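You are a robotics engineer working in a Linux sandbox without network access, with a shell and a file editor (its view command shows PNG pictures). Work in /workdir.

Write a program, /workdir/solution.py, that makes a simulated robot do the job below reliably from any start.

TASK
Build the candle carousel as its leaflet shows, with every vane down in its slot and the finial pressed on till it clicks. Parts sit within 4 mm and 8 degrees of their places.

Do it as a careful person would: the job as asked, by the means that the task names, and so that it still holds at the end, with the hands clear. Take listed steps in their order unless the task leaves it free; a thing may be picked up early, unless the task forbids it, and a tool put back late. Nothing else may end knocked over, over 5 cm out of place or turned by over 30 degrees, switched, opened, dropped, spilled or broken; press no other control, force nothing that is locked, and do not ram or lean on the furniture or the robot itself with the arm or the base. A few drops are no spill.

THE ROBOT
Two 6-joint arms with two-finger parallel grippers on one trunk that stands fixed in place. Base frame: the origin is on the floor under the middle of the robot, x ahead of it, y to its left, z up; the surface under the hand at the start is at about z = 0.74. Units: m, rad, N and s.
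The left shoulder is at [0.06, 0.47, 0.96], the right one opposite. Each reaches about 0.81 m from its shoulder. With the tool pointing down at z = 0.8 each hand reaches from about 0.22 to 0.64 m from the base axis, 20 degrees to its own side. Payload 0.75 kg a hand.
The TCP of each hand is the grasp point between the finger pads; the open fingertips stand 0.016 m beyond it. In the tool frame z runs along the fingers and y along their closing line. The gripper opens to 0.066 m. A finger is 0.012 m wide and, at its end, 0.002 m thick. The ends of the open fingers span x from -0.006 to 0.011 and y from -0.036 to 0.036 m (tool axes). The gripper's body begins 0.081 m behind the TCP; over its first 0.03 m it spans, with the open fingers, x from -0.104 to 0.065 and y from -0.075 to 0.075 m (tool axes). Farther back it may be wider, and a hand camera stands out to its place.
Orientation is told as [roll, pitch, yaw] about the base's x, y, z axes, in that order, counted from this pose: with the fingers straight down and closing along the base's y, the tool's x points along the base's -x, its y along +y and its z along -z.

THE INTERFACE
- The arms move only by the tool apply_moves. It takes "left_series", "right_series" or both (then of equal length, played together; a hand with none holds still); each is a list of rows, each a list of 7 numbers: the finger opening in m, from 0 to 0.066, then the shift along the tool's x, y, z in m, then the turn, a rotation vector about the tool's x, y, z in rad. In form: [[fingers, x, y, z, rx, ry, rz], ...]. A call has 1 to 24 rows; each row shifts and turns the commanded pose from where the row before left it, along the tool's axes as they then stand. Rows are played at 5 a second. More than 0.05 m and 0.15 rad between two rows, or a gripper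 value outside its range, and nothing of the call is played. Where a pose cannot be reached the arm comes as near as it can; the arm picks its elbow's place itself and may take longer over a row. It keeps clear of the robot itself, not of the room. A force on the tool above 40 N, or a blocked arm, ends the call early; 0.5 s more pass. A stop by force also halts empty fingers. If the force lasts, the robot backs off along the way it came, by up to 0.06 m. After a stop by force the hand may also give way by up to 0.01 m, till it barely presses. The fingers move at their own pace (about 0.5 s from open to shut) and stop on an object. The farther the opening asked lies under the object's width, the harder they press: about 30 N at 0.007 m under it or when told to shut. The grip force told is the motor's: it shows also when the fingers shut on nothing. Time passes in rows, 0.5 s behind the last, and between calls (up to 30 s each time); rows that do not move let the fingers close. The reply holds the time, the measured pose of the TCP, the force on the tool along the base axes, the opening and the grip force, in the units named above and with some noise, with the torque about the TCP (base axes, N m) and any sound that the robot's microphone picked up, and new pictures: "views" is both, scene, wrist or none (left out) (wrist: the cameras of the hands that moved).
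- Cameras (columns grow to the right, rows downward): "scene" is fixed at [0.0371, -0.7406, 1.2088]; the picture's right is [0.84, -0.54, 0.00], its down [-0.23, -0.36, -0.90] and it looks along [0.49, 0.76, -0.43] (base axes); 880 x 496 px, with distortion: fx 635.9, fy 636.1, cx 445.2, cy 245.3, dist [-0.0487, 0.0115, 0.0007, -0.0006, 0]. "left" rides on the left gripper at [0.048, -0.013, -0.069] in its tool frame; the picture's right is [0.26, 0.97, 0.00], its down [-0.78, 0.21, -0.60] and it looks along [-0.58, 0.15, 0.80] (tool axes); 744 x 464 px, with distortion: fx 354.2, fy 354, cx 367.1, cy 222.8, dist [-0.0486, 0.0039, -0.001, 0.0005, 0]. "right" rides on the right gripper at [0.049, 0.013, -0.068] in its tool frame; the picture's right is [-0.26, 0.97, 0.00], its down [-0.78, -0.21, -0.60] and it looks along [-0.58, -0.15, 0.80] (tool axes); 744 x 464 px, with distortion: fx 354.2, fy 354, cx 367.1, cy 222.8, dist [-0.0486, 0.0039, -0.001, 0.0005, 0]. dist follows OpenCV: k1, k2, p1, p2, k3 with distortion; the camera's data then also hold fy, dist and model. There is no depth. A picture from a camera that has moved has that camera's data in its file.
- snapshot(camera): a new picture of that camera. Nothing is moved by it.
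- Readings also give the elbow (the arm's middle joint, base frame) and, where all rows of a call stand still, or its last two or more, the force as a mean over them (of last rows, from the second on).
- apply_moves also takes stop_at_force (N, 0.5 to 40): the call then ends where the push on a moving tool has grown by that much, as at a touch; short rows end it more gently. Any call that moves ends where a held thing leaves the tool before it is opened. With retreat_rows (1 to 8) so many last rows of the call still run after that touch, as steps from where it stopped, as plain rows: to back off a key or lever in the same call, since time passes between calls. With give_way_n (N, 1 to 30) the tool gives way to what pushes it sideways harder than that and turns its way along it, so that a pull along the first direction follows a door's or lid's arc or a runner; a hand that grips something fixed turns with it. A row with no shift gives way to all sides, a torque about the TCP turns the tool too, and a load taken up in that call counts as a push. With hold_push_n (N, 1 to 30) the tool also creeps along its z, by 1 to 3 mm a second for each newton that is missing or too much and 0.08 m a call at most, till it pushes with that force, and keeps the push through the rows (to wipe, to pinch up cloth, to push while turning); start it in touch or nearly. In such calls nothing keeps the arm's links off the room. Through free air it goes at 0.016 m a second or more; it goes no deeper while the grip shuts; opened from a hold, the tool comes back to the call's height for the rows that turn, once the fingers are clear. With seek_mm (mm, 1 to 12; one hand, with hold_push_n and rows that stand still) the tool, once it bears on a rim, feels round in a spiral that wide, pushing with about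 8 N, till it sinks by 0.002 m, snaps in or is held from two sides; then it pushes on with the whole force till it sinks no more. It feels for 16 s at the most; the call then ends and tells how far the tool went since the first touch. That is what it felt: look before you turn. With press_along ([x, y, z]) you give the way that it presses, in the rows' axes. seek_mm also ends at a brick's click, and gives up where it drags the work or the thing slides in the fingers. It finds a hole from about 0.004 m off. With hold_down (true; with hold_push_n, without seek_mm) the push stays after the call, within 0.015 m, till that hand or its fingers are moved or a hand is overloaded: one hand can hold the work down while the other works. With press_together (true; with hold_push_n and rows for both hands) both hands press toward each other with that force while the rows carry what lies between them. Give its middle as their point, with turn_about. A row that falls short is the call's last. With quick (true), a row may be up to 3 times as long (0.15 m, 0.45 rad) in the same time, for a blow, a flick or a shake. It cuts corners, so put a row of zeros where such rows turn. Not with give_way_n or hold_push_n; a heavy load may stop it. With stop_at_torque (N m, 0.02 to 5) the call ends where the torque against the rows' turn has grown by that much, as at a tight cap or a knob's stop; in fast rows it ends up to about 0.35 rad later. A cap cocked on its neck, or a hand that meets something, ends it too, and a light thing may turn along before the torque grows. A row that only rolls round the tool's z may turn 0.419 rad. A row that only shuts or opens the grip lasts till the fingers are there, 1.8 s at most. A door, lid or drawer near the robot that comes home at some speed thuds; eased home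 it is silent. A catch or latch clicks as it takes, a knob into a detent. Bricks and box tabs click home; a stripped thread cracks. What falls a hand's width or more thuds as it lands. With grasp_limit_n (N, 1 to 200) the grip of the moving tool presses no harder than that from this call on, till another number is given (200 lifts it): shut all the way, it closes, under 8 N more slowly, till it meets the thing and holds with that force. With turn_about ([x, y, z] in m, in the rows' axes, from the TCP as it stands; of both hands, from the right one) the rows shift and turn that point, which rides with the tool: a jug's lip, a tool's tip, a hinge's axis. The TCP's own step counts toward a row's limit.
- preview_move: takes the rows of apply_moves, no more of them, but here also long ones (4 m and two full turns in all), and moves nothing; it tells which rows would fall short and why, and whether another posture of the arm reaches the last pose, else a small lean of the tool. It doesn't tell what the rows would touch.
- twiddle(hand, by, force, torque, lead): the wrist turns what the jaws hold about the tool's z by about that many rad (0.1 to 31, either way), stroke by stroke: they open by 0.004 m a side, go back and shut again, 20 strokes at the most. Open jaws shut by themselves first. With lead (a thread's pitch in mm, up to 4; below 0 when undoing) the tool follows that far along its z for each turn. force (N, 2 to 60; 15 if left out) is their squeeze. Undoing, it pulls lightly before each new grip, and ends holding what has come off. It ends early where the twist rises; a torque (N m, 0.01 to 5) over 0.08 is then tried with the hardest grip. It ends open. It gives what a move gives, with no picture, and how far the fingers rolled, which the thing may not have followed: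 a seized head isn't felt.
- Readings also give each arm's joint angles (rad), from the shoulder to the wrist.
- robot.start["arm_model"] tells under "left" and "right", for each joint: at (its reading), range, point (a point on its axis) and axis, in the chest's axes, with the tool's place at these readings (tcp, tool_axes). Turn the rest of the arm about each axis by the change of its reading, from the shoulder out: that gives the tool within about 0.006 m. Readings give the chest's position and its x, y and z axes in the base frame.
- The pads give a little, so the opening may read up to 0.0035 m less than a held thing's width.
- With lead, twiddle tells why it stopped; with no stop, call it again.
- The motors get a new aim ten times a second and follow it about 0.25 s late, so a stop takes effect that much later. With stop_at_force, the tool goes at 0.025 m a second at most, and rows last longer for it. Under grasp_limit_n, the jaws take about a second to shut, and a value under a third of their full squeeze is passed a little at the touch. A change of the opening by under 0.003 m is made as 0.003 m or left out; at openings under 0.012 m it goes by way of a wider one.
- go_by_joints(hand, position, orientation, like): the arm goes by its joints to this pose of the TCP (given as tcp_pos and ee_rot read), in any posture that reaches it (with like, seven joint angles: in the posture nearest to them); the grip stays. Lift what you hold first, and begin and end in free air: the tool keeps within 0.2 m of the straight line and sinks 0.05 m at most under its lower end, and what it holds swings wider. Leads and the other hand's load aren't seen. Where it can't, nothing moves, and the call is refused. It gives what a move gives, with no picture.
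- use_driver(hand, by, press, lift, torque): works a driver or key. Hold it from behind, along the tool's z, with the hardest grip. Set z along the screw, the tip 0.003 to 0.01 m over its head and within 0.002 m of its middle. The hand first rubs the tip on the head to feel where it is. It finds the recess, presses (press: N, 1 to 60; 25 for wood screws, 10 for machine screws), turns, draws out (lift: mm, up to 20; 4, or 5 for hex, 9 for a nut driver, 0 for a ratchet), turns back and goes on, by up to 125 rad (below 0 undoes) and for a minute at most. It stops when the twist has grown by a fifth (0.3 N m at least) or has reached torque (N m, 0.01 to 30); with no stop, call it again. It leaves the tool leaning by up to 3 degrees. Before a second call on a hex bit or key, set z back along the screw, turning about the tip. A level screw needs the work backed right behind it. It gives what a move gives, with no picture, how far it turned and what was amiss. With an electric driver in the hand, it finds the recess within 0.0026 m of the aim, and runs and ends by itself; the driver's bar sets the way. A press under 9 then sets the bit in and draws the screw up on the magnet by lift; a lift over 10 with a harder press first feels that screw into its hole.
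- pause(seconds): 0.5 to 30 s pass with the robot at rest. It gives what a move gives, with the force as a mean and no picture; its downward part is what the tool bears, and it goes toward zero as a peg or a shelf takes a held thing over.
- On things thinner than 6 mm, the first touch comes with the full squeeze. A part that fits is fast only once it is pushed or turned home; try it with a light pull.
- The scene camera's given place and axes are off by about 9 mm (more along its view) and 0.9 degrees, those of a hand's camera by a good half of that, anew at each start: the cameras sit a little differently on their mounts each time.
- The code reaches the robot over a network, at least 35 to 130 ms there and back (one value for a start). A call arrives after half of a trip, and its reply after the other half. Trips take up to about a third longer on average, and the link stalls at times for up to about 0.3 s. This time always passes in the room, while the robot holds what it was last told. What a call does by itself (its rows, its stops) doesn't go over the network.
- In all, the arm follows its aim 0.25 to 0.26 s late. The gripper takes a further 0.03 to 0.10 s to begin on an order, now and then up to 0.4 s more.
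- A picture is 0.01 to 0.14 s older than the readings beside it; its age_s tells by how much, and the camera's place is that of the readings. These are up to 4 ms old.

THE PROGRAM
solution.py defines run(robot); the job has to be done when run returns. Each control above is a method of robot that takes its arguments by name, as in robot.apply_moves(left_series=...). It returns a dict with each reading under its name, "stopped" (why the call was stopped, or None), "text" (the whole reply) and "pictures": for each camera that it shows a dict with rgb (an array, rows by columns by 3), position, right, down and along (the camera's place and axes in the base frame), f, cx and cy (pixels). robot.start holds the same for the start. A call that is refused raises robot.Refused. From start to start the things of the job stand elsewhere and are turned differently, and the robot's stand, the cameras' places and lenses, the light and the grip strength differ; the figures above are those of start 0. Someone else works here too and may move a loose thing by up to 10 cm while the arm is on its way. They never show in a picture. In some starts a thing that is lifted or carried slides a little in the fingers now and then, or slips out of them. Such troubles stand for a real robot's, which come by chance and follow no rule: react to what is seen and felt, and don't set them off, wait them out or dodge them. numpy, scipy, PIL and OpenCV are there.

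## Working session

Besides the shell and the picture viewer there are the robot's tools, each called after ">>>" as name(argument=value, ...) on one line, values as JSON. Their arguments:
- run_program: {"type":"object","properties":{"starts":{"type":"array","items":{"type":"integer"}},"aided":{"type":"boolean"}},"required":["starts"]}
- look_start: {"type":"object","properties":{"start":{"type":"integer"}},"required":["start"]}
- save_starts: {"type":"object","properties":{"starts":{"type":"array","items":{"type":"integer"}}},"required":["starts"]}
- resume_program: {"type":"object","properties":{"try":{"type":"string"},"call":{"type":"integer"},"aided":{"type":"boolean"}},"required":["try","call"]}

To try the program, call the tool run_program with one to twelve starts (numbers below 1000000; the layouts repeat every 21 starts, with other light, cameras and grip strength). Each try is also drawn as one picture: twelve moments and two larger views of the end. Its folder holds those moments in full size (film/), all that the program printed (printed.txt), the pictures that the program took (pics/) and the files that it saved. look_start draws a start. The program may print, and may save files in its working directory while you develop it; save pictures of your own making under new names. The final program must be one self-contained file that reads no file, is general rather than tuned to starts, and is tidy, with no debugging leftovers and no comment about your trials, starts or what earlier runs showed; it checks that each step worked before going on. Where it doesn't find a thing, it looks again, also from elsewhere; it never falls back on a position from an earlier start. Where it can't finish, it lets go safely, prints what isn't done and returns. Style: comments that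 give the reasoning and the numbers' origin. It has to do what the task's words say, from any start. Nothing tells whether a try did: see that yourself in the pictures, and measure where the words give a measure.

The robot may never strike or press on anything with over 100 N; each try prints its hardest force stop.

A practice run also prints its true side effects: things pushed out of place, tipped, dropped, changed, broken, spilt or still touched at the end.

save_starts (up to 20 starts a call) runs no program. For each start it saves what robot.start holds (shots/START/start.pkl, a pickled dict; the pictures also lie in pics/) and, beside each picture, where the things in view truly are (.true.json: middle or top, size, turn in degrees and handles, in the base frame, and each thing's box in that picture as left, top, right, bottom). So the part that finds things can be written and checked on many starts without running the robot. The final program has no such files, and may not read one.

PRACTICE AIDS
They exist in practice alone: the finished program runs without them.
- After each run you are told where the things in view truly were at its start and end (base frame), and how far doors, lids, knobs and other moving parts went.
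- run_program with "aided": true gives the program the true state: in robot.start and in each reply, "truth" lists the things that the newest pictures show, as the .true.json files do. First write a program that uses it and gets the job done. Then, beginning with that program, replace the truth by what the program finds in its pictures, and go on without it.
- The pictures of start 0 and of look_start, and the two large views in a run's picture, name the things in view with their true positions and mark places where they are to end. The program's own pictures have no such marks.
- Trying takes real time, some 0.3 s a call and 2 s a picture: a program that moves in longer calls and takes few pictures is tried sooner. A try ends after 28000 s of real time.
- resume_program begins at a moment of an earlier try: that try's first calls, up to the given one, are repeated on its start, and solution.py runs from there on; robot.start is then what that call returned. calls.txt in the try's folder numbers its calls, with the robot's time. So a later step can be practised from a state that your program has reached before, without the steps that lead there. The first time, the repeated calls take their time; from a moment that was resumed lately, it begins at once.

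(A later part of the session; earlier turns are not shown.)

```bash
cd /workdir; ls -R runs/003_start0; cat runs/003_start0/calls.txt | cut -c1-300; grep -v "^right\|^chest" runs/003_start0/printed.txt | head -120
```

```text
runs/003_start0:
calls.txt
film
film.png
pics
printed.txt
solution.py

runs/003_start0/film:
00_0s.png
01_0s.png
02_6s.png
03_6s.png
04_11s.png
05_11s.png
06_17s.png
07_17s.png
08_19s.png
09_19s.png
10_20s.png
11_20s.png

runs/003_start0/pics:
000_left.json
000_left.png
000_right.json
000_right.png
000_scene.json
000_scene.png
002_left.json
002_left.png
003_left.json
003_left.png
005_left.json
005_left.png
006_left.json
006_left.png
007_left.json
007_left.png
009_left.json
009_left.png
010_left.json
010_left.png
011_left.json
011_left.png
013_left.json
013_left.png
013_scene.json
013_scene.png
1 1.8 s apply_moves
2 4.4 s apply_moves
3 5.5 s apply_moves
4 7.4 s apply_moves
5 9.0 s apply_moves
6 11.2 s apply_moves
7 13.0 s apply_moves
8 15.6 s apply_moves
9 17.5 s apply_moves
10 19.5 s apply_moves
/workdir/runs/003_start0 3.13.15 (main, Aug  5 2026, 12:25:43) [GCC 15.3.0] ['.link', 'solution.py', 'printed.txt', 'pics'] solution.py True
['Refused', '_answer', '_n', 'start']
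goal [ 0.35 -0.3   1.05] [0. 0. 0.]
t: 1.8
left_tcp_pos: [0.3294, 0.1299, 0.9912]
left_ee_rot: [0.011, 0.007, -0.002]
left_ft_force: [-2.8, 2.2, -2.6]
left_wrist_torque: [-0.16, -0.21, 0.02]
left_opening: 0.0661
left_grasp_force: 0.1
left_joint angles: [0.901, 0.278, 0.0, 1.433, 0.0, 1.445, 0.899]
left_elbow: [0.1458, 0.3609, 1.232]
goal [0.58 0.05 0.98] [ 2.77555756e-17 -7.00000000e-01 -2.50000000e-01]
t: 4.4
left_tcp_pos: [0.5771, 0.0514, 0.9808]
left_ee_rot: [-0.004, -0.69, -0.244]
left_ft_force: [-17.2, 17.0, -3.1]
left_wrist_torque: [0.16, 0.36, 0.15]
left_opening: 0.0661
left_grasp_force: 0.1
left_joint angles: [0.777, 0.777, 0.0, 0.785, -0.391, 0.998, 0.646]
left_elbow: [0.2401, 0.2929, 1.1319]
left joints allow a turn about the tool's z of: [3.665, -2.269]
goal [ 0.62 -0.05  0.96] [ 2.77555756e-17 -7.00000000e-01 -2.50000000e-01]
t: 5.5
left_tcp_pos: [0.5915, 0.0241, 0.9733]
left_ee_rot: [0.003, -0.693, -0.248]
left_ft_force: [-7.0, 7.7, -0.1]
left_wrist_torque: [-0.13, -0.3, -0.09]
left_opening: 0.0661
left_grasp_force: 0.3
left_joint angles: [0.794, 1.065, 0.0, 0.257, -0.363, 1.227, 0.565]
left_elbow: [0.2641, 0.262, 1.0529]
left hand out of reach, approached as far as the arm can: row 2 (row 2: the arm is stretched; short by 0.023 m and 0.0 rad)
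left joints allow a turn about the tool's z of: [3.491, -2.443]
goal [0.6  0.05 0.9 ] [ 2.77555756e-17 -7.00000000e-01 -2.50000000e-01]
t: 7.4
left_tcp_pos: [0.5701, 0.1212, 0.8958]
left_ee_rot: [0.012, -0.668, -0.257]
left_ft_force: [16.4, -13.4, -1.9]
left_wrist_torque: [0.18, 0.25, 0.18]
left_opening: 0.0661
left_grasp_force: 0.0
left_joint angles: [0.688, 0.639, 0.0, 1.318, -0.482, 0.623, 0.749]
left_elbow: [0.2349, 0.3259, 1.1649]
left joints allow a turn about the tool's z of: [3.84, -2.269]
goal [ 0.6  -0.05  0.9 ] [ 2.77555756e-17 -7.00000000e-01 -2.50000000e-01]
t: 9.0
left_tcp_pos: [0.572, 0.0234, 0.9149]
left_ee_rot: [-0.004, -0.698, -0.242]
left_ft_force: [-17.4, 20.3, -2.7]
left_wrist_torque: [-0.21, -0.27, -0.16]
left_opening: 0.0661
left_grasp_force: 0.0
left_joint angles: [0.82, 0.887, 0.0, 0.805, -0.463, 0.892, 0.764]
left_elbow: [0.2441, 0.2731, 1.1041]
left joints allow a turn about the tool's z of: [3.84, -2.269]
goal [0.45 0.   0.95] [0. 0. 0.]
t: 11.2
left_tcp_pos: [0.4226, 0.0688, 0.948]
left_ee_rot: [0.017, 0.012, -0.004]
left_ft_force: [16.9, -17.9, 1.4]
left_wrist_torque: [-0.2, -0.31, -0.06]
left_opening: 0.0661
left_grasp_force: 0.1
left_joint angles: [0.838, 0.735, 0.0, 0.82, -0.002, 1.609, 0.833]
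left_elbow: [0.2239, 0.2881, 1.143]
left joints allow a turn about the tool's z of: [3.84, -2.094]
goal [0.5  0.   0.85] [0. 0. 0.]
t: 13.0
left_tcp_pos: [0.4694, 0.0712, 0.866]
left_ee_rot: [0.003, 0.002, 0.002]
left_ft_force: [-15.4, 14.5, -0.4]
left_wrist_torque: [0.34, 0.23, 0.01]
left_opening: 0.0661
left_grasp_force: 0.0
left_joint angles: [0.773, 0.915, 0.0, 0.757, -0.002, 1.475, 0.775]
left_elbow: [0.2561, 0.2792, 1.0962]
left joints allow a turn about the tool's z of: [3.84, -2.269]
goal [0.4  0.25 0.85] [0. 0. 0.]
t: 15.6
left_tcp_pos: [0.3706, 0.3211, 0.8571]
left_ee_rot: [0.002, 0.017, 0.0]
left_ft_force: [11.8, -6.2, -2.3]
left_wrist_torque: [0.21, 0.33, -0.04]
left_opening: 0.0661
left_grasp_force: 0.1
left_joint angles: [0.443, 0.185, 0.0, 2.059, 0.007, 0.916, 0.438]
left_elbow: [0.1631, 0.4209, 1.2439]
left joints allow a turn about the tool's z of: [3.491, -2.618]
goal [0.52 0.25 0.82] [0. 0. 0.]
t: 17.5
left_tcp_pos: [0.4889, 0.3203, 0.8352]
left_ee_rot: [-0.009, -0.002, 0.0]
left_ft_force: [-13.6, 4.7, 0.2]
left_wrist_torque: [-0.08, -0.38, -0.02]
left_opening: 0.0661
left_grasp_force: 0.2
left_joint angles: [0.332, 0.51, 0.0, 1.616, 0.009, 1.012, 0.326]
left_elbow: [0.2471, 0.405, 1.1929]
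left joints allow a turn about the tool's z of: [3.316, -2.618]
goal [0.35 0.2  0.8 ] [0. 0. 0.]
t: 19.5
left_tcp_pos: [0.3213, 0.2722, 0.8093]
left_ee_rot: [0.002, 0.013, 0.002]
left_ft_force: [11.2, -5.7, -4.9]
left_wrist_torque: [0.18, 0.31, -0.01]
left_opening: 0.0
left_grasp_force: 22.2
left_joint angles: [0.644, 0.255, 0.0, 2.171, 0.01, 0.728, 0.637]
left_elbow: [0.166, 0.3899, 1.2348]
left joints allow a turn about the tool's z of: [3.665, -2.443]
```

View /workdir/runs/003_start0/film.png

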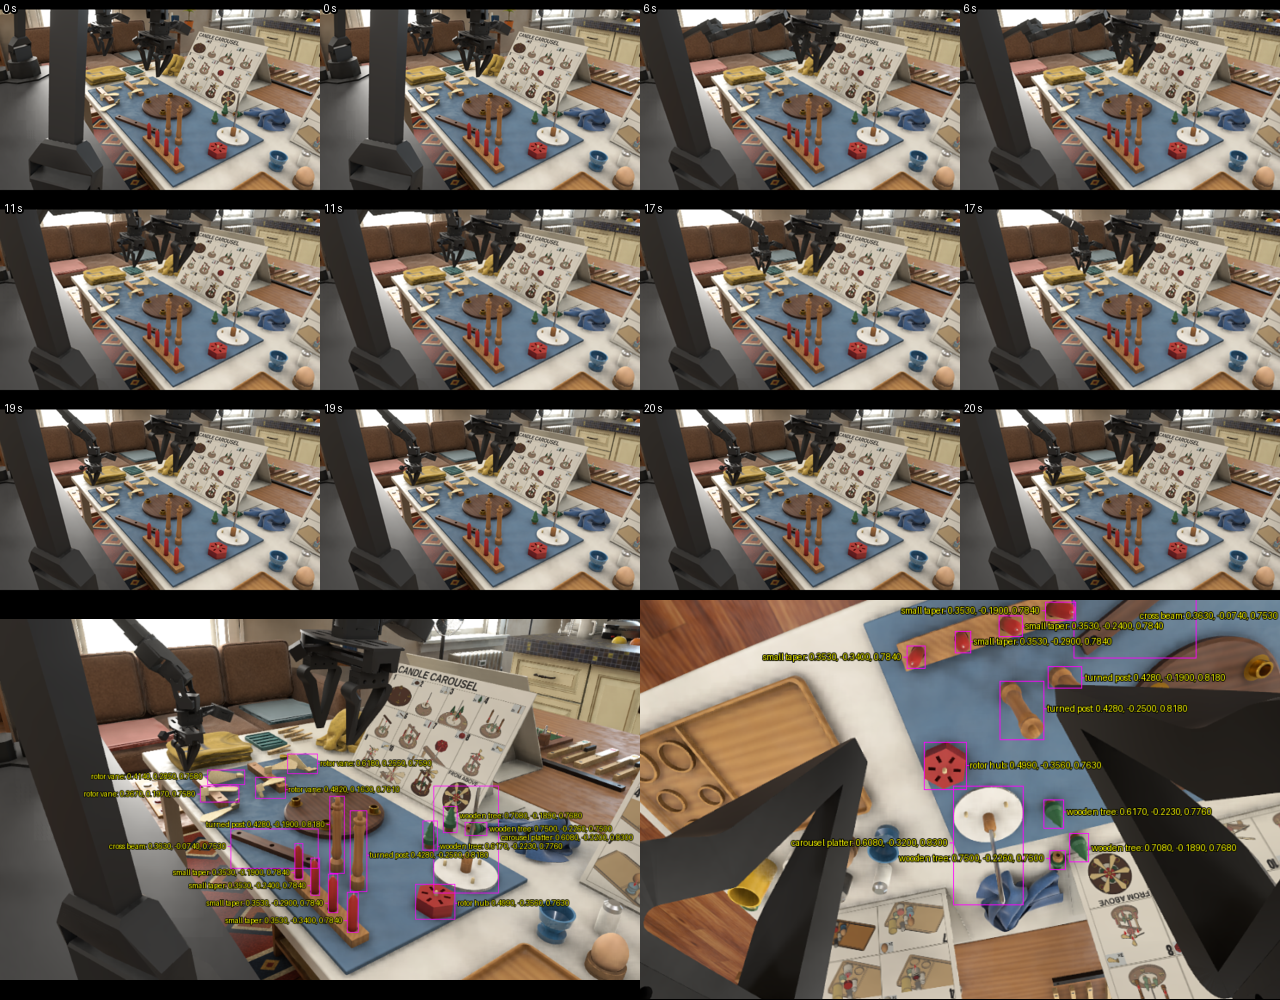

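```bash
cd /workdir; python3 - <<'E'
import cv2,numpy as np
ims=[cv2.rotate(cv2.imread(f'runs/003_start0/pics/{k:03d}_left.png'),cv2.ROTATE_180) for k in (2,3,5,6)]
m=np.vstack([np.hstack(ims[:2]),np.hstack(ims[2:])])
cv2.imwrite('v/a.png',cv2.resize(m,None,fx=1.3,fy=1.3,interpolation=cv2.INTER_CUBIC))
ims=[cv2.imread(f'runs/003_start0/pics/{k:03d}_left.png') for k in (7,9,10,11,13,13)]
m=np.vstack([np.hstack(ims[:2]),np.hstack(ims[2:4]),np.hstack(ims[4:])])
cv2.imwrite('v/b.png',m)
E
```

```text
(no output)
```

View /workdir/v/a.png

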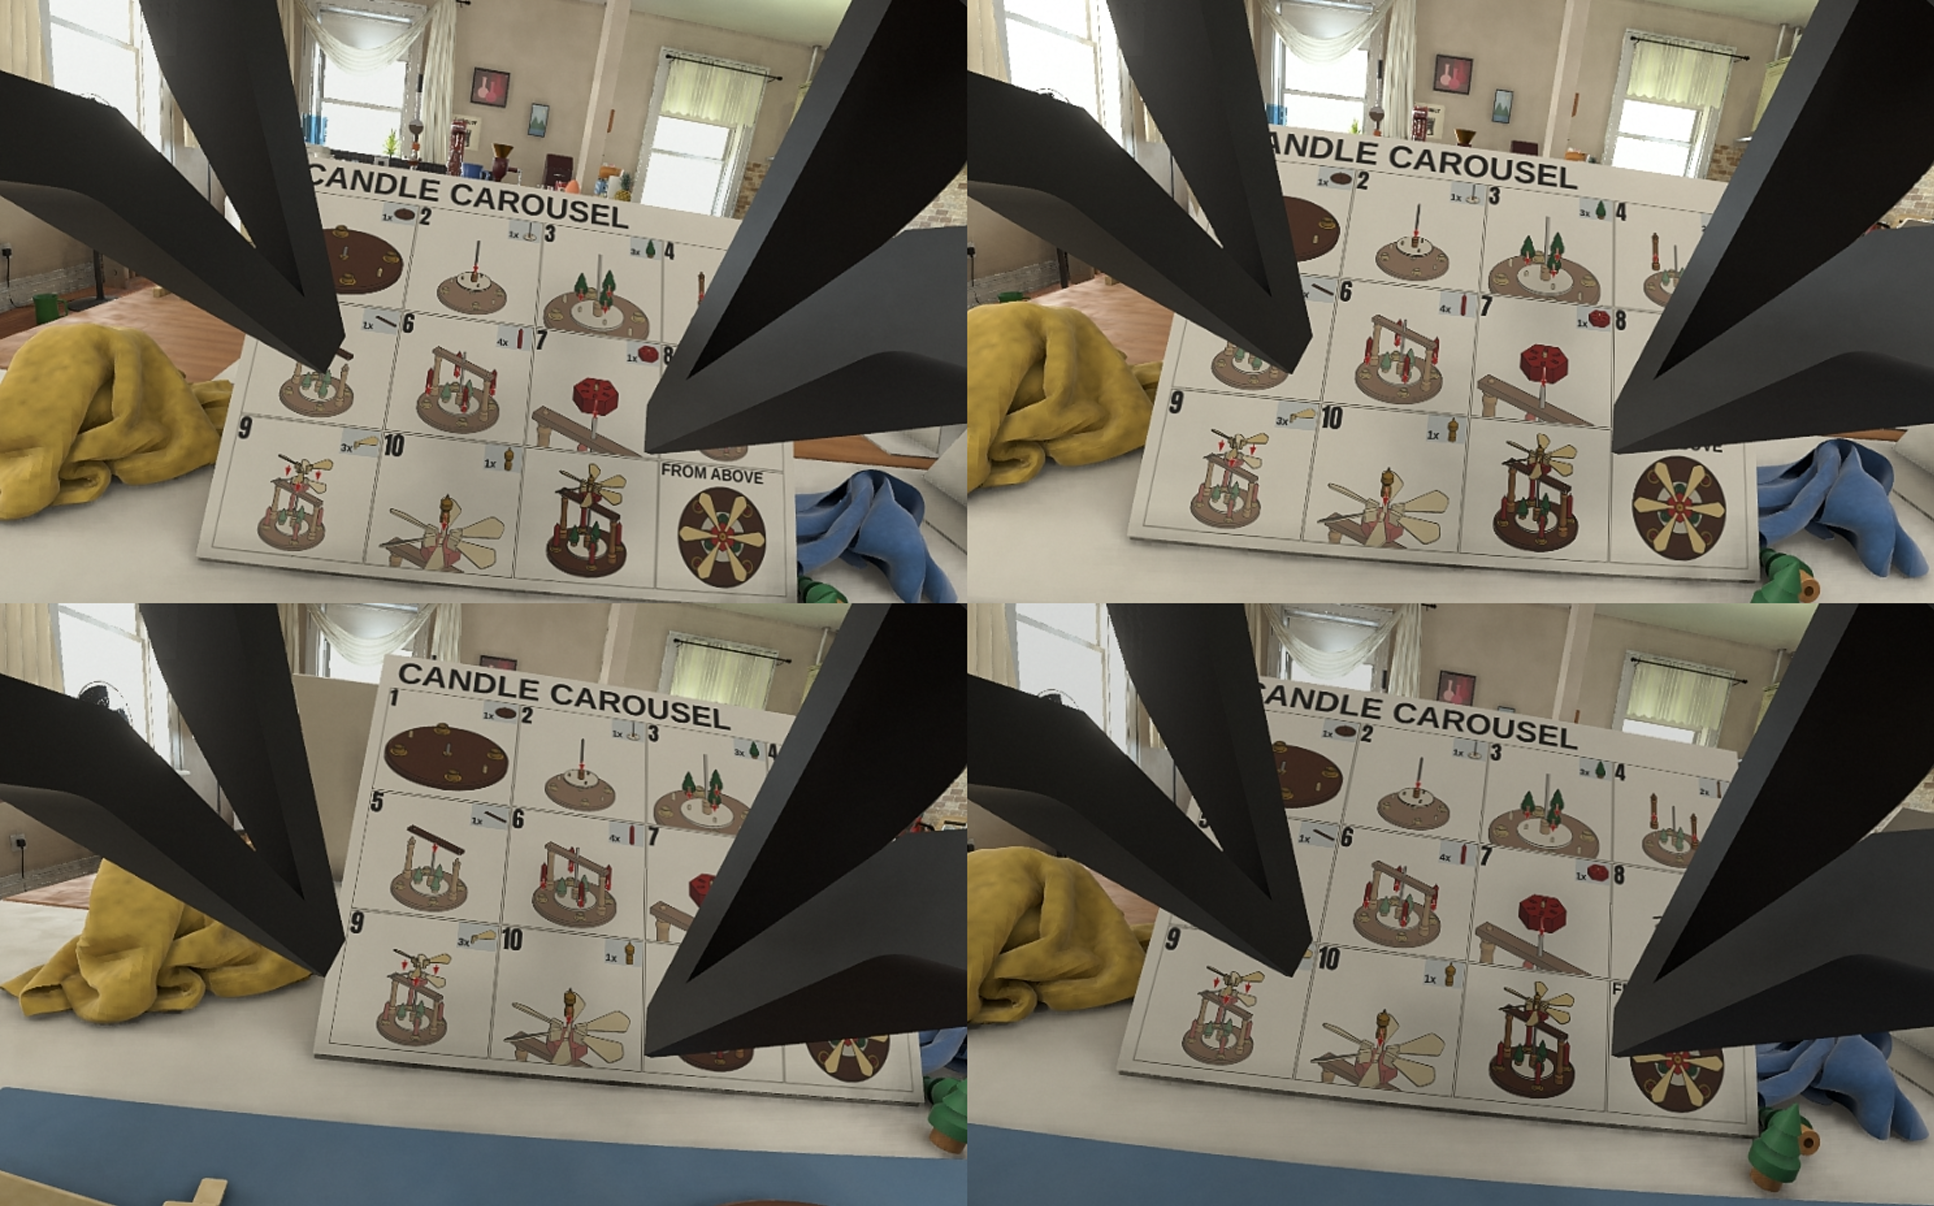

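View /workdir/v/b.png

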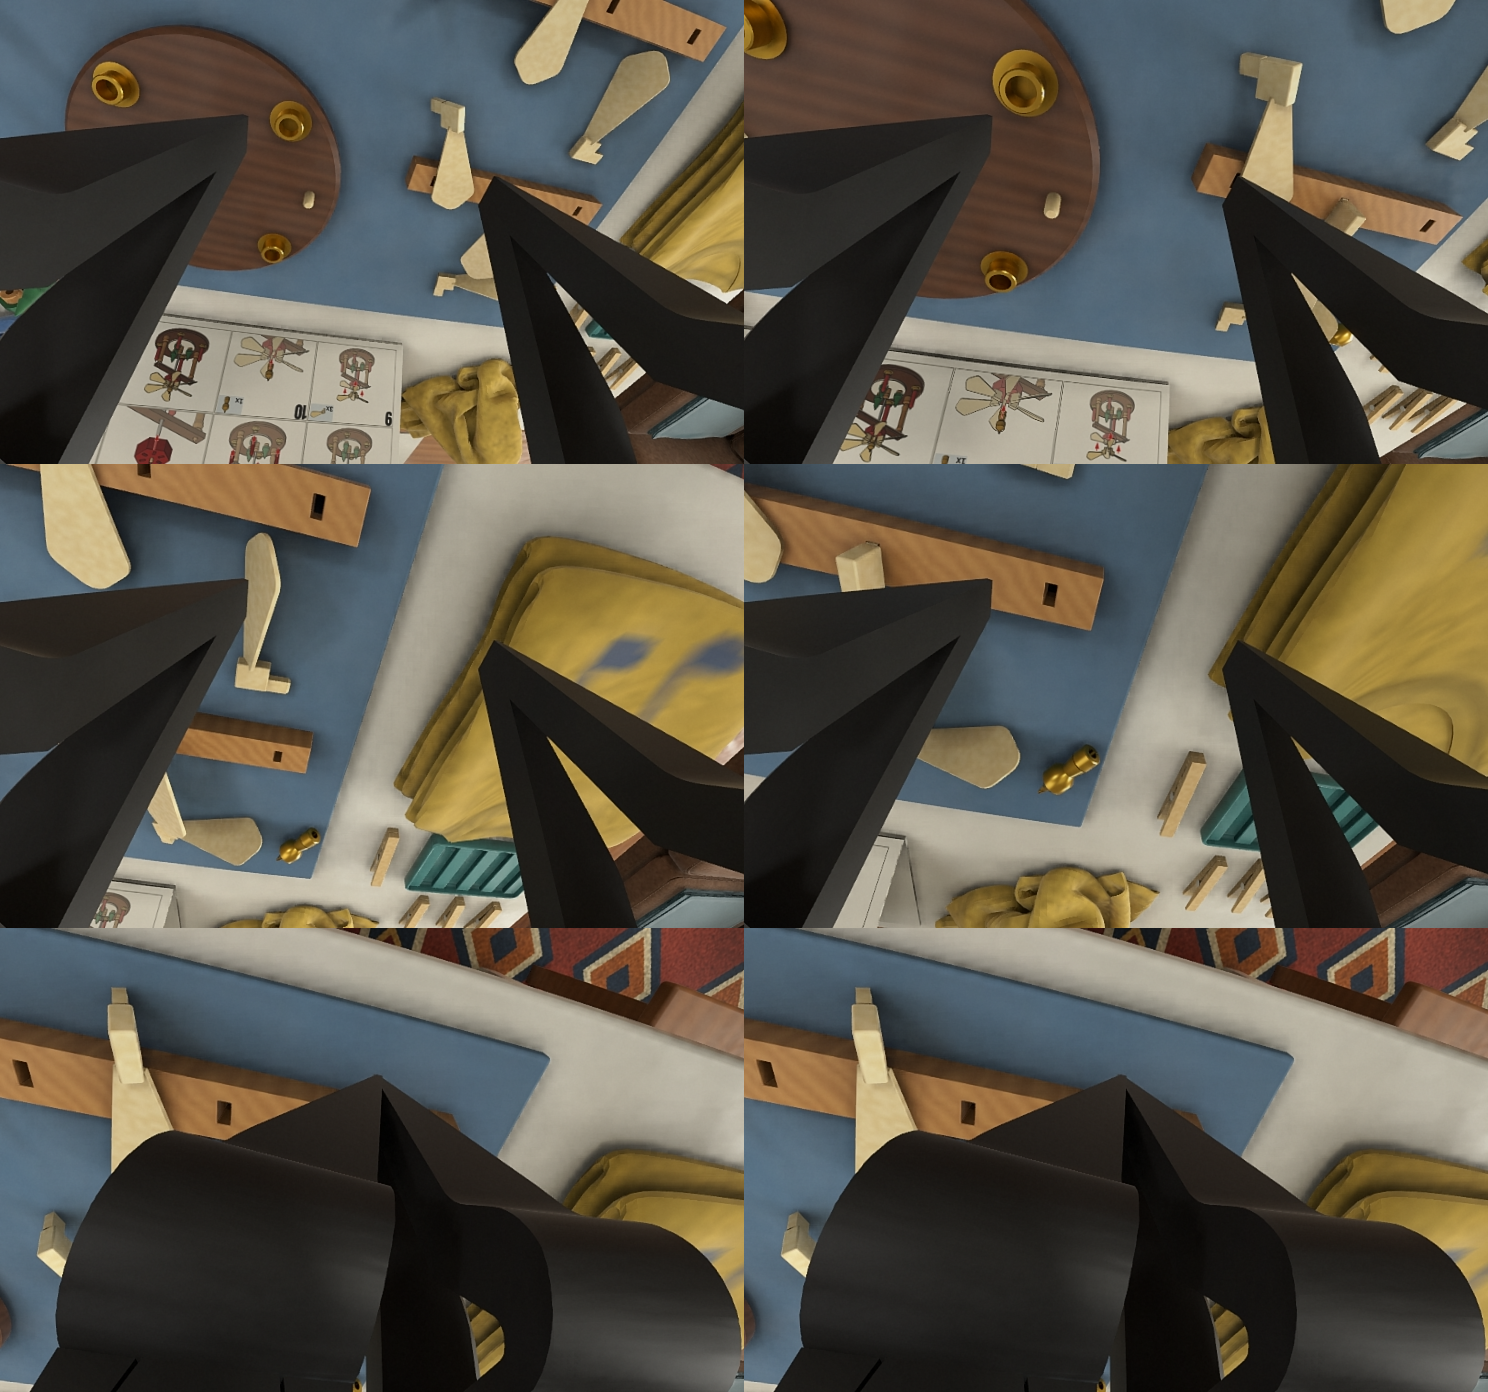

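```bash
cd /workdir; mkdir -p src dev
which gcc cc g++ clang; pip list 2>/dev/null | head -50; free -g; df -h /workdir | tail -1; lscpu | grep -i "model name\|flags" | cut -c1-400
cat > dev/kin.py <<'E'
import numpy as np
from scipy.spatial.transform import Rotation as Rot
DOWN=np.diag([-1.,1,-1])
def Rx(a): c,s=np.cos(a),np.sin(a); return np.array([[1,0,0],[0,c,-s],[0,s,c]])
def Ry(a): c,s=np.cos(a),np.sin(a); return np.array([[c,0,s],[0,1,0],[-s,0,c]])
def Rz(a): c,s=np.cos(a),np.sin(a); return np.array([[c,-s,0],[s,c,0],[0,0,1]])
def pose(R=np.eye(3),p=(0,0,0)):
    T=np.eye(4);T[:3,:3]=R;T[:3,3]=p;return T
def rot_of(rpy): return Rot.from_euler('xyz',rpy).as_matrix()@DOWN
def read(r,h): return pose(rot_of(r[h+'_ee_rot']),r[h+'_tcp_pos'])
SH={'left':np.array([0.06,0.47,0.96]),'right':np.array([0.06,-0.47,0.96])}
SG={'left':np.array([-1,1,1,-1,1,-1.]),'right':np.ones(6)}
def joints(r,h): return np.delete(np.array(r[h+'_joint angles']),2)*SG[h]
LU=np.hypot(.3,.06);AU=np.arctan2(.06,.3);LF=.3;LT=.1998
def fk(q,h):
    R=Rz(q[0])@Ry(q[1]);p=SH[h]+R@[.06,0,.3]
    R=R@Ry(q[2]);p=p+R@[0,0,LF]
    R=R@Rz(q[3])@Ry(q[4])@Rz(q[5])
    return pose(R,p+R[:,2]*LT)
def ik(T,h):
    w=T[:3,3]-LT*T[:3,2]-SH[h]
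    q0=np.arctan2(w[1],w[0]);r=np.hypot(w[0],w[1]);d=np.hypot(r,w[2])
    c=(d*d-LU*LU-LF*LF)/(2*LU*LF)
    if abs(c)>1: return None
    e=np.arccos(c);q2=e+AU
    q1=np.arctan2(r,w[2])-np.arctan2(LF*np.sin(e),LU+LF*np.cos(e))-AU
    M=(Rz(q0)@Ry(q1+q2)).T@T[:3,:3]
    q4=np.arccos(np.clip(M[2,2],-1,1));q3=np.arctan2(M[1,2],M[0,2]);q5=np.arctan2(M[2,1],-M[2,0])
    return np.array([q0,q1,q2,q3,q4,q5])
E
python3 - <<'E'
import sys;sys.path.insert(0,'dev')
from kin import *
import pickle
np.set_printoptions(precision=4,suppress=True,linewidth=150)
for s in range(0,21,4):
    d=pickle.load(open(f'shots/{s}/start.pkl','rb'))
    for h in('left','right'):
        m=d['arm_model'][h];q=np.delete(m['at'],2)*SG[h]
        T=fk(q,h);Tr=read(d,h)
        print(s,h,(T[:3,3]-Tr[:3,3])*1e3,Rot.from_matrix(T[:3,:3]@Tr[:3,:3].T).as_rotvec(),ik(Tr,h)-q, (T[:3,3]-np.array(m['tcp'])-[0,0,.96])*1e3)
E
```

```text
               total        used        free      shared  buff/cache   available
Mem:               3           0           3           0           0           3
Swap:              0           0           0
/dev/vda        252G  1.5G   80G   2% /
0 left [ 0.1464 -0.256  -0.0145] [-0.0001  0.0003 -0.0004] [-0.     -0.0011  0.0016  0.0003 -0.0006 -0.0005] [ 0.1464 -0.356  -0.1145]
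0 right [0.2638 0.4882 0.0084] [ 0.0004 -0.0003  0.0001] [-0.0004 -0.0015  0.0022 -0.     -0.0003 -0.0003] [ 0.2638  0.2882 -0.1916]
4 left [ 0.2476 -0.289  -0.1635] [-0.0014  0.0006  0.0005] [-0.0007 -0.0008  0.0006  0.0014  0.0009 -0.0002] [ 0.2476 -0.289  -0.1635]
4 right [ 0.2101  0.3866 -0.0533] [-0.0006  0.0008  0.0016] [-0.0001 -0.0024  0.0034 -0.0002 -0.002   0.0015] [ 0.2101  0.2866 -0.1533]
8 left [ 0.1267 -0.1847 -0.392 ] [-0.0001  0.0016 -0.0009] [-0.0004 -0.0017  0.0013  0.0012 -0.0007 -0.0015] [ 0.2267 -0.2847 -0.192 ]
8 right [ 0.0038  0.4873 -0.2555] [0.001  0.0003 0.0017] [-0.0002 -0.001   0.0006 -0.0007  0.0011  0.0014] [ 0.1038  0.3873 -0.1555]
12 left [ 0.2989 -0.1765 -0.0103] [ 0.0001  0.0006 -0.0019] [ 0.0001 -0.0015  0.0017  0.0001 -0.0008 -0.0018] [ 0.2989 -0.1765 -0.0103]
12 right [ 0.0248  0.2622 -0.2716] [ 0.0012  0.0004 -0.0002] [ 0.0001 -0.0003 -0.0005 -0.001   0.0015 -0.0002] [ 0.1248  0.2622 -0.2716]
16 left [ 0.3064 -0.2315 -0.4166] [ 0.0007 -0.0002 -0.0015] [ 0.0001 -0.0017  0.0011 -0.0006  0.0002 -0.0014] [ 0.2064 -0.3315 -0.1166]
16 right [ 0.0482  0.3351 -0.3633] [0.001  0.0012 0.0001] [ 0.0003 -0.0011  0.0005 -0.0016  0.0007  0.0005] [ 0.1482  0.3351 -0.2633]
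20 left [ 0.2731 -0.2694 -0.0591] [-0.0003  0.0011 -0.0015] [-0.0005 -0.0018  0.0027  0.001  -0.0013 -0.0021] [ 0.1731 -0.3694 -0.1591]
20 right [ 0.2046  0.1618 -0.095 ] [-0.0005  0.0011  0.0013] [ 0.0002 -0.0017  0.0022 -0.0004 -0.0016  0.0016] [ 0.2046  0.2618 -0.195 ]which: no gcc in (/usr/local/sbin:/usr/local/bin:/usr/sbin:/usr/bin:/sbin:/bin)
which: no cc in (/usr/local/sbin:/usr/local/bin:/usr/sbin:/usr/bin:/sbin:/bin)
which: no g++ in (/usr/local/sbin:/usr/local/bin:/usr/sbin:/usr/bin:/sbin:/bin)
which: no clang in (/usr/local/sbin:/usr/local/bin:/usr/sbin:/usr/bin:/sbin:/bin)
bash: lscpu: command not found
```

```bash
cd /workdir; sed -i 's/LU=np.hypot(.3,.06);AU=np.arctan2(.06,.3);LF=.3;LT=.1998/LU=np.hypot(.3,.05955);AU=np.arctan2(.05955,.3);LF=.3;LT=.1997/; s/R@\[.06,0,.3\]/R@[.05955,0,.3]/' dev/kin.py
cat > dev/drv.py <<'E'
import pickle,time
from kin import *
class Drv:
    def __init__(s,robot):
        s.robot=robot;s.r=robot.start;s.cmd={h:read(s.r,h) for h in SH};s.g={h:.066 for h in SH};s.log=[];s.note(s.r,'start')
    def note(s,r,tag):
        s.r=r;s.log.append(dict(tag=tag,wall=time.time(),cmd={h:s.cmd[h].copy() for h in SH},r={k:v for k,v in r.items() if k not in r.get('pictures',{})}))
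    def save(s): pickle.dump(s.log,open('log.pkl','wb'))
    def rows(s,h,Ts,g):
        out=[]
        for T in Ts:
            d=np.linalg.inv(s.cmd[h])@T
            out.append([float(g)]+[float(x) for x in d[:3,3]]+[float(x) for x in Rot.from_matrix(d[:3,:3]).as_rotvec()]);s.cmd[h]=T.copy()
        return out
    def line(s,A,B,step=.03,ang=.12):
        rv=Rot.from_matrix(A[:3,:3].T@B[:3,:3]).as_rotvec();dp=B[:3,3]-A[:3,3]
        n=int(max(1,np.ceil(np.linalg.norm(dp)/step),np.ceil(np.linalg.norm(rv)/ang)))
        return [pose(A[:3,:3]@Rot.from_rotvec(rv*k/n).as_matrix(),A[:3,3]+dp*k/n) for k in range(1,n+1)]
    def play(s,h,Ts,g=None,views='none',tag='',**kw):
        if g is not None:s.g[h]=g
        for i in range(0,len(Ts),24):
            last=i+24>=len(Ts)
            r=s.robot.apply_moves(**{h+'_series':s.rows(h,Ts[i:i+24],s.g[h])},views=views if last else 'none',**kw)
            s.note(r,tag)
            if r['stopped'] or 'reach' in r['text']: print('!!',tag,r['stopped'],[l for l in r['text'].split('\n') if 'reach' in l])
        return r
    def go(s,h,T,g=None,views='none',tag='',still=1,step=.03,**kw):
        Ts=s.line(s.cmd[h],T,step)
        for X in Ts:
            q=ik(X,h)
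            if q is None or q[2]<.35: print('unreachable',tag,X[:3,3]);return None
        return s.play(h,Ts+[T]*still,g,views,tag,**kw)
def aim(h,p,tilt,roll=0.,az=None):
    p=np.array(p,float)
    if az is None: az=np.arctan2(*(p-SH[h])[1::-1])
    return pose(Rz(az)@Ry(-tilt)@DOWN@Rz(roll),p)
E
cat > solution.py <<'E'
import sys;sys.path.insert(0,'/workdir/dev')
from drv import *
def run(robot):
    d=Drv(robot);t0=time.time()
    d.go('left',aim('left',[.3,.35,1.0],0))
    h='right';T0=aim(h,[.48,-.05,1.0],.5);d.go(h,T0,tag='T0');q0=ik(T0,h)
    for j in range(6):
        seq=[-.03,-.015]+list(np.arange(-.012,.013,.004))+list(np.arange(.008,-.025,-.004))+[0]
        if j>=3: seq=[3*x for x in seq]
        for v in seq:
            q=q0.copy();q[j]+=v;d.go(h,fk(q,h),tag=f'j{j}',still=0)
    for k in range(3): d.note(robot.pause(seconds=2),'pause')
    d.save();print('wall',t0,time.time()-t0,len(d.log))
E
```

```text
(no output)
```

>>> run_program(starts=[0,1,2,3])

```text
start 0: the program ran to its end; ended at 107 s after 119 calls; force stops 0; side effects: none; picture: runs/004_start0/film.png
truly, at the start (base frame, m): carousel platter middle [0.608, -0.32, 0.83], turned -90.0 degrees; wooden tree middle [0.75, -0.226, 0.75], turned 83.0 degrees; wooden tree middle [0.708, -0.189, 0.768], turned 179.0 degrees; wooden tree middle [0.617, -0.223, 0.776], turned -132.0 degrees; turned post middle [0.428, -0.19, 0.818], turned -90.0 degrees; turned post middle [0.428, -0.25, 0.818], turned -90.0 degrees; cross beam middle [0.363, -0.074, 0.753], turned 114.0 degrees; small taper middle [0.353, -0.19, 0.784], turned -90.0 degrees; small taper middle [0.353, -0.24, 0.784], turned -90.0 degrees; small taper middle [0.353, -0.29, 0.784], turned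 -90.0 degrees; small taper middle [0.353, -0.34, 0.784], turned -90.0 degrees; rotor hub middle [0.499, -0.356, 0.763], turned -172.0 degrees; rotor vane middle [0.414, 0.285, 0.758], turned 176.0 degrees; rotor vane middle [0.367, 0.197, 0.758], turned 0.0 degrees; rotor vane middle [0.618, 0.255, 0.759], turned 101.0 degrees; rotor vane middle [0.482, 0.163, 0.761], turned 21.0 degrees
truly, at the end (base frame, m): carousel platter middle [0.608, -0.32, 0.83], turned -90.0 degrees; wooden tree middle [0.75, -0.226, 0.75], turned 83.0 degrees; wooden tree middle [0.708, -0.189, 0.768], turned 179.0 degrees; wooden tree middle [0.617, -0.223, 0.776], turned -132.0 degrees; turned post middle [0.428, -0.19, 0.818], turned -90.0 degrees; turned post middle [0.428, -0.25, 0.818], turned -90.0 degrees; cross beam middle [0.363, -0.074, 0.753], turned 114.0 degrees; small taper middle [0.353, -0.19, 0.784], turned -90.0 degrees; small taper middle [0.353, -0.24, 0.784], turned -90.0 degrees; small taper middle [0.353, -0.29, 0.784], turned -90.0 degrees; small taper middle [0.353, -0.34, 0.784], turned -90.0 degrees; rotor hub middle [0.499, -0.356, 0.763], turned -172.0 degrees; rotor vane middle [0.414, 0.285, 0.758], turned 176.0 degrees; rotor vane middle [0.367, 0.197, 0.758], turned 0.0 degrees; rotor vane middle [0.618, 0.255, 0.759], turned 101.0 degrees; rotor vane middle [0.482, 0.163, 0.761], turned 21.0 degrees
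wall 1798484268.6956792 81.25096893310547 120

start 1: the program ran to its end; ended at 103 s after 119 calls; force stops 0; side effects: none; picture: runs/004_start1/film.png
truly, at the start (base frame, m): carousel platter middle [0.515, -0.108, 0.83], turned 92.0 degrees; wooden tree middle [0.621, 0.047, 0.755], turned 81.0 degrees; wooden tree middle [0.607, 0.183, 0.768], turned -175.0 degrees; wooden tree middle [0.43, -0.04, 0.776], turned -110.0 degrees; turned post middle [0.328, -0.04, 0.818], turned -90.0 degrees; turned post middle [0.328, -0.1, 0.818], turned -90.0 degrees; cross beam middle [0.254, 0.074, 0.753], turned -107.0 degrees; small taper middle [0.253, -0.04, 0.784], turned -90.0 degrees; small taper middle [0.253, -0.09, 0.784], turned -90.0 degrees; small taper middle [0.253, -0.14, 0.784], turned -90.0 degrees; small taper middle [0.253, -0.19, 0.784], turned -90.0 degrees; rotor hub middle [0.361, -0.247, 0.762], turned 46.0 degrees; rotor vane middle [0.239, 0.222, 0.758], turned 4.0 degrees; rotor vane middle [0.296, 0.427, 0.758], turned -101.0 degrees; rotor vane middle [0.294, 0.31, 0.767], turned 0.0 degrees; rotor vane middle [0.373, 0.453, 0.758], turned -104.0 degrees
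truly, at the end (base frame, m): carousel platter middle [0.515, -0.108, 0.83], turned 92.0 degrees; wooden tree middle [0.621, 0.047, 0.755], turned 81.0 degrees; wooden tree middle [0.607, 0.183, 0.768], turned -175.0 degrees; wooden tree middle [0.43, -0.04, 0.776], turned -110.0 degrees; turned post middle [0.328, -0.04, 0.818], turned -90.0 degrees; turned post middle [0.328, -0.1, 0.818], turned -90.0 degrees; cross beam middle [0.254, 0.074, 0.753], turned -107.0 degrees; small taper middle [0.253, -0.04, 0.784], turned -90.0 degrees; small taper middle [0.253, -0.09, 0.784], turned -90.0 degrees; small taper middle [0.253, -0.14, 0.784], turned -90.0 degrees; small taper middle [0.253, -0.19, 0.784], turned -90.0 degrees; rotor hub middle [0.361, -0.247, 0.762], turned 46.0 degrees; rotor vane middle [0.239, 0.222, 0.758], turned 4.0 degrees; rotor vane middle [0.296, 0.427, 0.758], turned -101.0 degrees; rotor vane middle [0.294, 0.31, 0.767], turned 0.0 degrees; rotor vane middle [0.373, 0.453, 0.758], turned -104.0 degrees
wall 1798484267.9808624 82.03508806228638 120

start 2: the program ran to its end; ended at 100 s after 119 calls; force stops 0; side effects: none; picture: runs/004_start2/film.png
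truly, at the start (base frame, m): carousel platter middle [0.619, -0.327, 0.83], turned 4.0 degrees; wooden tree middle [0.657, -0.151, 0.768], turned 3.0 degrees; wooden tree middle [0.596, -0.119, 0.776], turned 128.0 degrees; wooden tree middle [0.657, -0.069, 0.768], turned 26.0 degrees; turned post middle [0.378, -0.14, 0.818], turned -90.0 degrees; turned post middle [0.378, -0.2, 0.818], turned -90.0 degrees; cross beam middle [0.313, 0.03, 0.753], turned -90.0 degrees; small taper middle [0.303, -0.14, 0.784], turned -90.0 degrees; small taper middle [0.303, -0.19, 0.784], turned -90.0 degrees; small taper middle [0.303, -0.24, 0.784], turned -90.0 degrees; small taper middle [0.303, -0.29, 0.784], turned -90.0 degrees; rotor hub middle [0.456, -0.284, 0.763], turned -2.0 degrees; rotor vane middle [0.448, 0.345, 0.759], turned -155.0 degrees; rotor vane middle [0.324, 0.241, 0.759], turned -110.0 degrees; rotor vane middle [0.43, 0.23, 0.761], turned 1.0 degrees; rotor vane middle [0.586, 0.339, 0.758], turned -153.0 degrees
truly, at the end (base frame, m): carousel platter middle [0.619, -0.327, 0.83], turned 4.0 degrees; wooden tree middle [0.657, -0.151, 0.768], turned 3.0 degrees; wooden tree middle [0.596, -0.119, 0.776], turned 128.0 degrees; wooden tree middle [0.657, -0.069, 0.768], turned 26.0 degrees; turned post middle [0.378, -0.14, 0.818], turned -90.0 degrees; turned post middle [0.378, -0.2, 0.818], turned -90.0 degrees; cross beam middle [0.313, 0.03, 0.753], turned -90.0 degrees; small taper middle [0.303, -0.14, 0.784], turned -90.0 degrees; small taper middle [0.303, -0.19, 0.784], turned -90.0 degrees; small taper middle [0.303, -0.24, 0.784], turned -90.0 degrees; small taper middle [0.303, -0.29, 0.784], turned -90.0 degrees; rotor hub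 middle [0.456, -0.284, 0.763], turned -2.0 degrees; rotor vane middle [0.448, 0.345, 0.759], turned -155.0 degrees; rotor vane middle [0.324, 0.241, 0.759], turned -110.0 degrees; rotor vane middle [0.43, 0.23, 0.761], turned 1.0 degrees; rotor vane middle [0.586, 0.339, 0.758], turned -153.0 degrees
wall 1798484268.41102 78.06971025466919 120

start 3: the program ran to its end; ended at 99 s after 119 calls; force stops 0; side effects: none; picture: runs/004_start3/film.png
truly, at the start (base frame, m): carousel platter middle [0.534, -0.314, 0.83], turned 93.0 degrees; wooden tree middle [0.65, -0.028, 0.768], turned -56.0 degrees; wooden tree middle [0.631, -0.185, 0.776], turned 155.0 degrees; wooden tree middle [0.503, -0.125, 0.776], turned -54.0 degrees; turned post middle [0.378, -0.14, 0.818], turned -90.0 degrees; turned post middle [0.378, -0.2, 0.818], turned -90.0 degrees; cross beam middle [0.276, -0.021, 0.753], turned 76.0 degrees; small taper middle [0.303, -0.14, 0.784], turned -90.0 degrees; small taper middle [0.303, -0.19, 0.784], turned -90.0 degrees; small taper middle [0.303, -0.24, 0.784], turned -90.0 degrees; small taper middle [0.303, -0.29, 0.784], turned -90.0 degrees; rotor hub middle [0.422, -0.321, 0.763], turned 170.0 degrees; rotor vane middle [0.275, 0.213, 0.759], turned -94.0 degrees; rotor vane middle [0.412, 0.218, 0.758], turned -77.0 degrees; rotor vane middle [0.383, 0.36, 0.758], turned 31.0 degrees; rotor vane middle [0.523, 0.365, 0.758], turned -37.0 degrees
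truly, at the end (base frame, m): carousel platter middle [0.534, -0.314, 0.83], turned 93.0 degrees; wooden tree middle [0.65, -0.028, 0.768], turned -56.0 degrees; wooden tree middle [0.631, -0.185, 0.776], turned 155.0 degrees; wooden tree middle [0.503, -0.125, 0.776], turned -54.0 degrees; turned post middle [0.378, -0.14, 0.818], turned -90.0 degrees; turned post middle [0.378, -0.2, 0.818], turned -90.0 degrees; cross beam middle [0.276, -0.021, 0.753], turned 76.0 degrees; small taper middle [0.303, -0.14, 0.784], turned -90.0 degrees; small taper middle [0.303, -0.19, 0.784], turned -90.0 degrees; small taper middle [0.303, -0.24, 0.784], turned -90.0 degrees; small taper middle [0.303, -0.29, 0.784], turned -90.0 degrees; rotor hub middle [0.422, -0.321, 0.763], turned 170.0 degrees; rotor vane middle [0.275, 0.213, 0.759], turned -94.0 degrees; rotor vane middle [0.412, 0.218, 0.758], turned -77.0 degrees; rotor vane middle [0.383, 0.36, 0.758], turned 31.0 degrees; rotor vane middle [0.523, 0.365, 0.758], turned -37.0 degrees
wall 1798484268.8344488 76.46162366867065 120
```

```bash
cd /workdir; ls runs; tail -n 3 runs/*/printed.txt | grep wall
```

```text
003_start0
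004_start0
004_start1
004_start2
004_start3
wall 1798484268.6956792 81.25096893310547 120
wall 1798484267.9808624 82.03508806228638 120
wall 1798484268.41102 78.06971025466919 120
wall 1798484268.8344488 76.46162366867065 120
```

```bash
cd /workdir; python3 - <<'E'
import sys;sys.path.insert(0,'dev')
from kin import *
import pickle
np.set_printoptions(precision=1,suppress=True,linewidth=200)
for s in (0,2):
    L=pickle.load(open(f'runs/004_start{s}/log.pkl','rb'));h='right'
    q0=ik(L[2]['cmd'][h],h);print(q0.round(3).tolist())
    for j in range(6):
        E=[e for e in L if e['tag']==f'j{j}']
        c=np.array([ik(e['cmd'][h],h)-q0 for e in E])*1e3;m=np.array([ik(read(e['r'],h),h)-q0 for e in E])*1e3
        print(j,'cmd',c[:,j]);print('  got',m[:,j]);print('  others sd',m.std(0),'mean',m.mean(0))
    print([ (e['r']['t'],e['r']['right_tcp_pos'],e['r']['right_ee_rot'],e['r']['right_ft_force']) for e in L[-5:]])
E
```

```text
[0.785, 0.511, 1.117, 0.0, 1.013, 0.0]
0 cmd [-30. -15. -12.  -8.  -4.   0.   4.   8.  12.   8.   4.   0.  -4.  -8. -12. -16. -20. -24.   0.]
  got [-26.2 -14.9 -11.  -10.7  -5.2  -1.2   3.    6.8  12.1  13.2   6.5   4.8   0.6  -5.3 -10.  -14.  -16.1 -20.   -2.5]
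  others sd [10.7  1.2  2.   2.6  3.8  3.3] mean [-4.7 -2.1 -5.4 -3.5  6.7  2.1]
1 cmd [-30. -15. -12.  -8.  -4.   0.   4.   8.  12.   8.   4.   0.  -4.  -8. -12. -16. -20. -24.   0.]
  got [ 0.4 -0.2  0.1 -1.2 -1.5 -1.7 -1.5 -1.4  2.5  2.8  2.8  2.5  2.8  2.5  3.1  3.2  2.1  2.4  2.8]
  others sd [0.8 1.8 2.3 1.8 3.  1.5] mean [ 0.1  1.2 -2.4 -3.2  4.1  2.6]
2 cmd [-30. -15. -12.  -8.  -4.   0.   4.   8.  12.   8.   4.   0.  -4.  -8. -12. -16. -20. -24.   0.]
  got [-29.1 -27.7 -19.8 -14.  -11.2  -6.4  -4.5  -0.6   3.1   3.5   2.9  -1.3  -6.2  -8.9  -7.  -15.9 -19.6 -21.5  -5.7]
  others sd [0.4 0.6 9.8 1.5 3.1 1.2] mean [  1.    3.  -10.   -3.2   4.6   3.2]
3 cmd [-90. -45. -36. -24. -12.   0.  12.  24.  36.  24.  12.   0. -12. -24. -36. -48. -60. -72.   0.]
  got [-84.8 -46.1 -43.5 -28.5 -17.3  -4.5   6.7  21.8  32.   24.1  14.4   3.6  -9.2 -20.1 -34.8 -43.1 -58.8 -67.9  -4.1]
  others sd [ 0.4  0.5  1.6 32.   2.9  1.7] mean [  1.2   3.3  -2.1 -19.    3.8   0.9]
4 cmd [-90. -45. -36. -24. -12.   0.  12.  24.  36.  24.  12.   0. -12. -24. -36. -48. -60. -72.   0.]
  got [-85.8 -46.3 -37.4 -28.8 -15.2  -3.   10.   17.2  36.1  34.1  16.7   2.7  -0.9  -7.7 -24.7 -33.7 -52.8 -60.1  -7.2]
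  others sd [ 0.3  0.6  3.2  1.4 31.7  0.7] mean [  1.2   3.8  -2.1  -2.1 -15.1   0.8]
5 cmd [-90. -45. -36. -24. -12.   0.  12.  24.  36.  24.  12.   0. -12. -24. -36. -48. -60. -72.   0.]
  got [-79.1 -49.3 -42.7 -24.9 -14.7  -2.7   7.7  21.3  34.6  31.   19.8   7.9  -3.4 -24.8 -29.8 -41.2 -55.9 -63.4  -7. ]
  others sd [ 0.2  0.5  1.8  1.3  2.  32.1] mean [  1.1   4.7  -3.5  -2.7   1.3 -16.7]
[(98.4, [0.4802, -0.0494, 0.9981], [-0.037, -0.496, 0.86], [1.2, 1.1, 0.4]), (99.3, [0.48, -0.0494, 0.998], [-0.005, -0.497, 0.795], [2.8, 1.8, 1.6]), (101.9, [0.48, -0.0493, 0.9981], [-0.003, -0.497, 0.792], [-2.7, -2.4, -0.7]), (104.5, [0.48, -0.0493, 0.9982], [-0.003, -0.497, 0.792], [-2.7, -2.3, -1.2]), (107.1, [0.48, -0.0493, 0.9982], [-0.004, -0.496, 0.792], [-2.8, -2.2, -0.8])]
[0.785, 0.511, 1.117, 0.0, 1.013, 0.0]
0 cmd [-30. -15. -12.  -8.  -4.   0.   4.   8.  12.   8.   4.   0.  -4.  -8. -12. -16. -20. -24.   0.]
  got [-26.6 -17.6 -15.2 -10.1  -4.8  -1.6   1.9   7.2   7.4   7.    5.7   3.2  -1.4  -5.6 -10.5 -12.2 -17.5 -20.2  -3.3]
  others sd [10.   1.4  2.1  2.3  1.6  2.9] mean [-6.  -4.3 -4.2  2.7  9.9  0.6]
1 cmd [-30. -15. -12.  -8.  -4.   0.   4.   8.  12.   8.   4.   0.  -4.  -8. -12. -16. -20. -24.   0.]
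  got [-1.2 -2.3 -2.5 -1.7 -2.5 -1.  -2.2  0.5  1.2  1.9  2.7  2.   2.3  2.2  2.8  2.  -0.3  0.2  0.4]
  others sd [0.5 1.9 2.1 1.6 3.1 1.4] mean [-1.3  0.2 -4.6  1.8  6.5  1.7]
2 cmd [-30. -15. -12.  -8.  -4.   0.   4.   8.  12.   8.   4.   0.  -4.  -8. -12. -16. -20. -24.   0.]
  got [-33.4 -22.2 -20.8 -12.5 -10.9  -0.4  -0.9   1.4   2.2   2.9   3.2  -4.8 -10.8 -12.1 -13.1 -10.7 -15.6 -15.  -13.8]
  others sd [0.3 0.8 9.5 1.2 4.5 0.9] mean [-0.2  1.9 -9.9  2.9  7.1  2.7]
3 cmd [-90. -45. -36. -24. -12.   0.  12.  24.  36.  24.  12.   0. -12. -24. -36. -48. -60. -72.   0.]
  got [-78.4 -44.7 -36.7 -20.3 -13.9  -1.3  10.2  21.5  40.5  34.1  12.3   8.8  -8.1 -13.4 -26.2 -38.8 -49.1 -65.2   2.7]
  others sd [ 0.4  0.6  1.9 31.7  2.6  1. ] mean [ -0.4   3.1  -0.9 -14.    4.   -1.2]
4 cmd [-90. -45. -36. -24. -12.   0.  12.  24.  36.  24.  12.   0. -12. -24. -36. -48. -60. -72.   0.]
  got [-72.9 -49.  -29.1 -24.3 -11.8  -1.2  13.1  30.   30.7  32.9  25.1  10.6  -5.7 -13.4 -29.8 -39.  -56.4 -62.9  -7.1]
  others sd [ 0.3  0.6  1.1  1.7 31.9  1. ] mean [ -0.4   3.8  -1.7   4.6 -13.7  -1.5]
5 cmd [-90. -45. -36. -24. -12.   0.  12.  24.  36.  24.  12.   0. -12. -24. -36. -48. -60. -72.   0.]
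  got [-83.9 -46.8 -41.8 -27.8 -24.7 -10.8   5.1  20.3  23.   22.4  20.7   4.4  -1.6 -21.4 -24.1 -39.2 -59.1 -64.8   0.9]
  others sd [ 0.4  0.5  1.2  3.7  4.  31. ] mean [ -0.6   4.4   0.7   4.1   1.3 -18.4]
[(91.8, [0.4796, -0.0505, 0.997], [-0.035, -0.491, 0.859], [-5.1, -5.7, -1.8]), (92.5, [0.4793, -0.0502, 0.9971], [0.003, -0.491, 0.783], [-4.4, -4.9, -2.2]), (95.1, [0.4793, -0.05, 0.9973], [0.004, -0.492, 0.782], [1.8, 1.6, 1.2]), (97.6, [0.4792, -0.05, 0.9971], [0.004, -0.49, 0.782], [1.6, 0.5, 0.7]), (100.2, [0.4791, -0.05, 0.997], [0.004, -0.49, 0.782], [0.4, 0.5, 1.4])]
```

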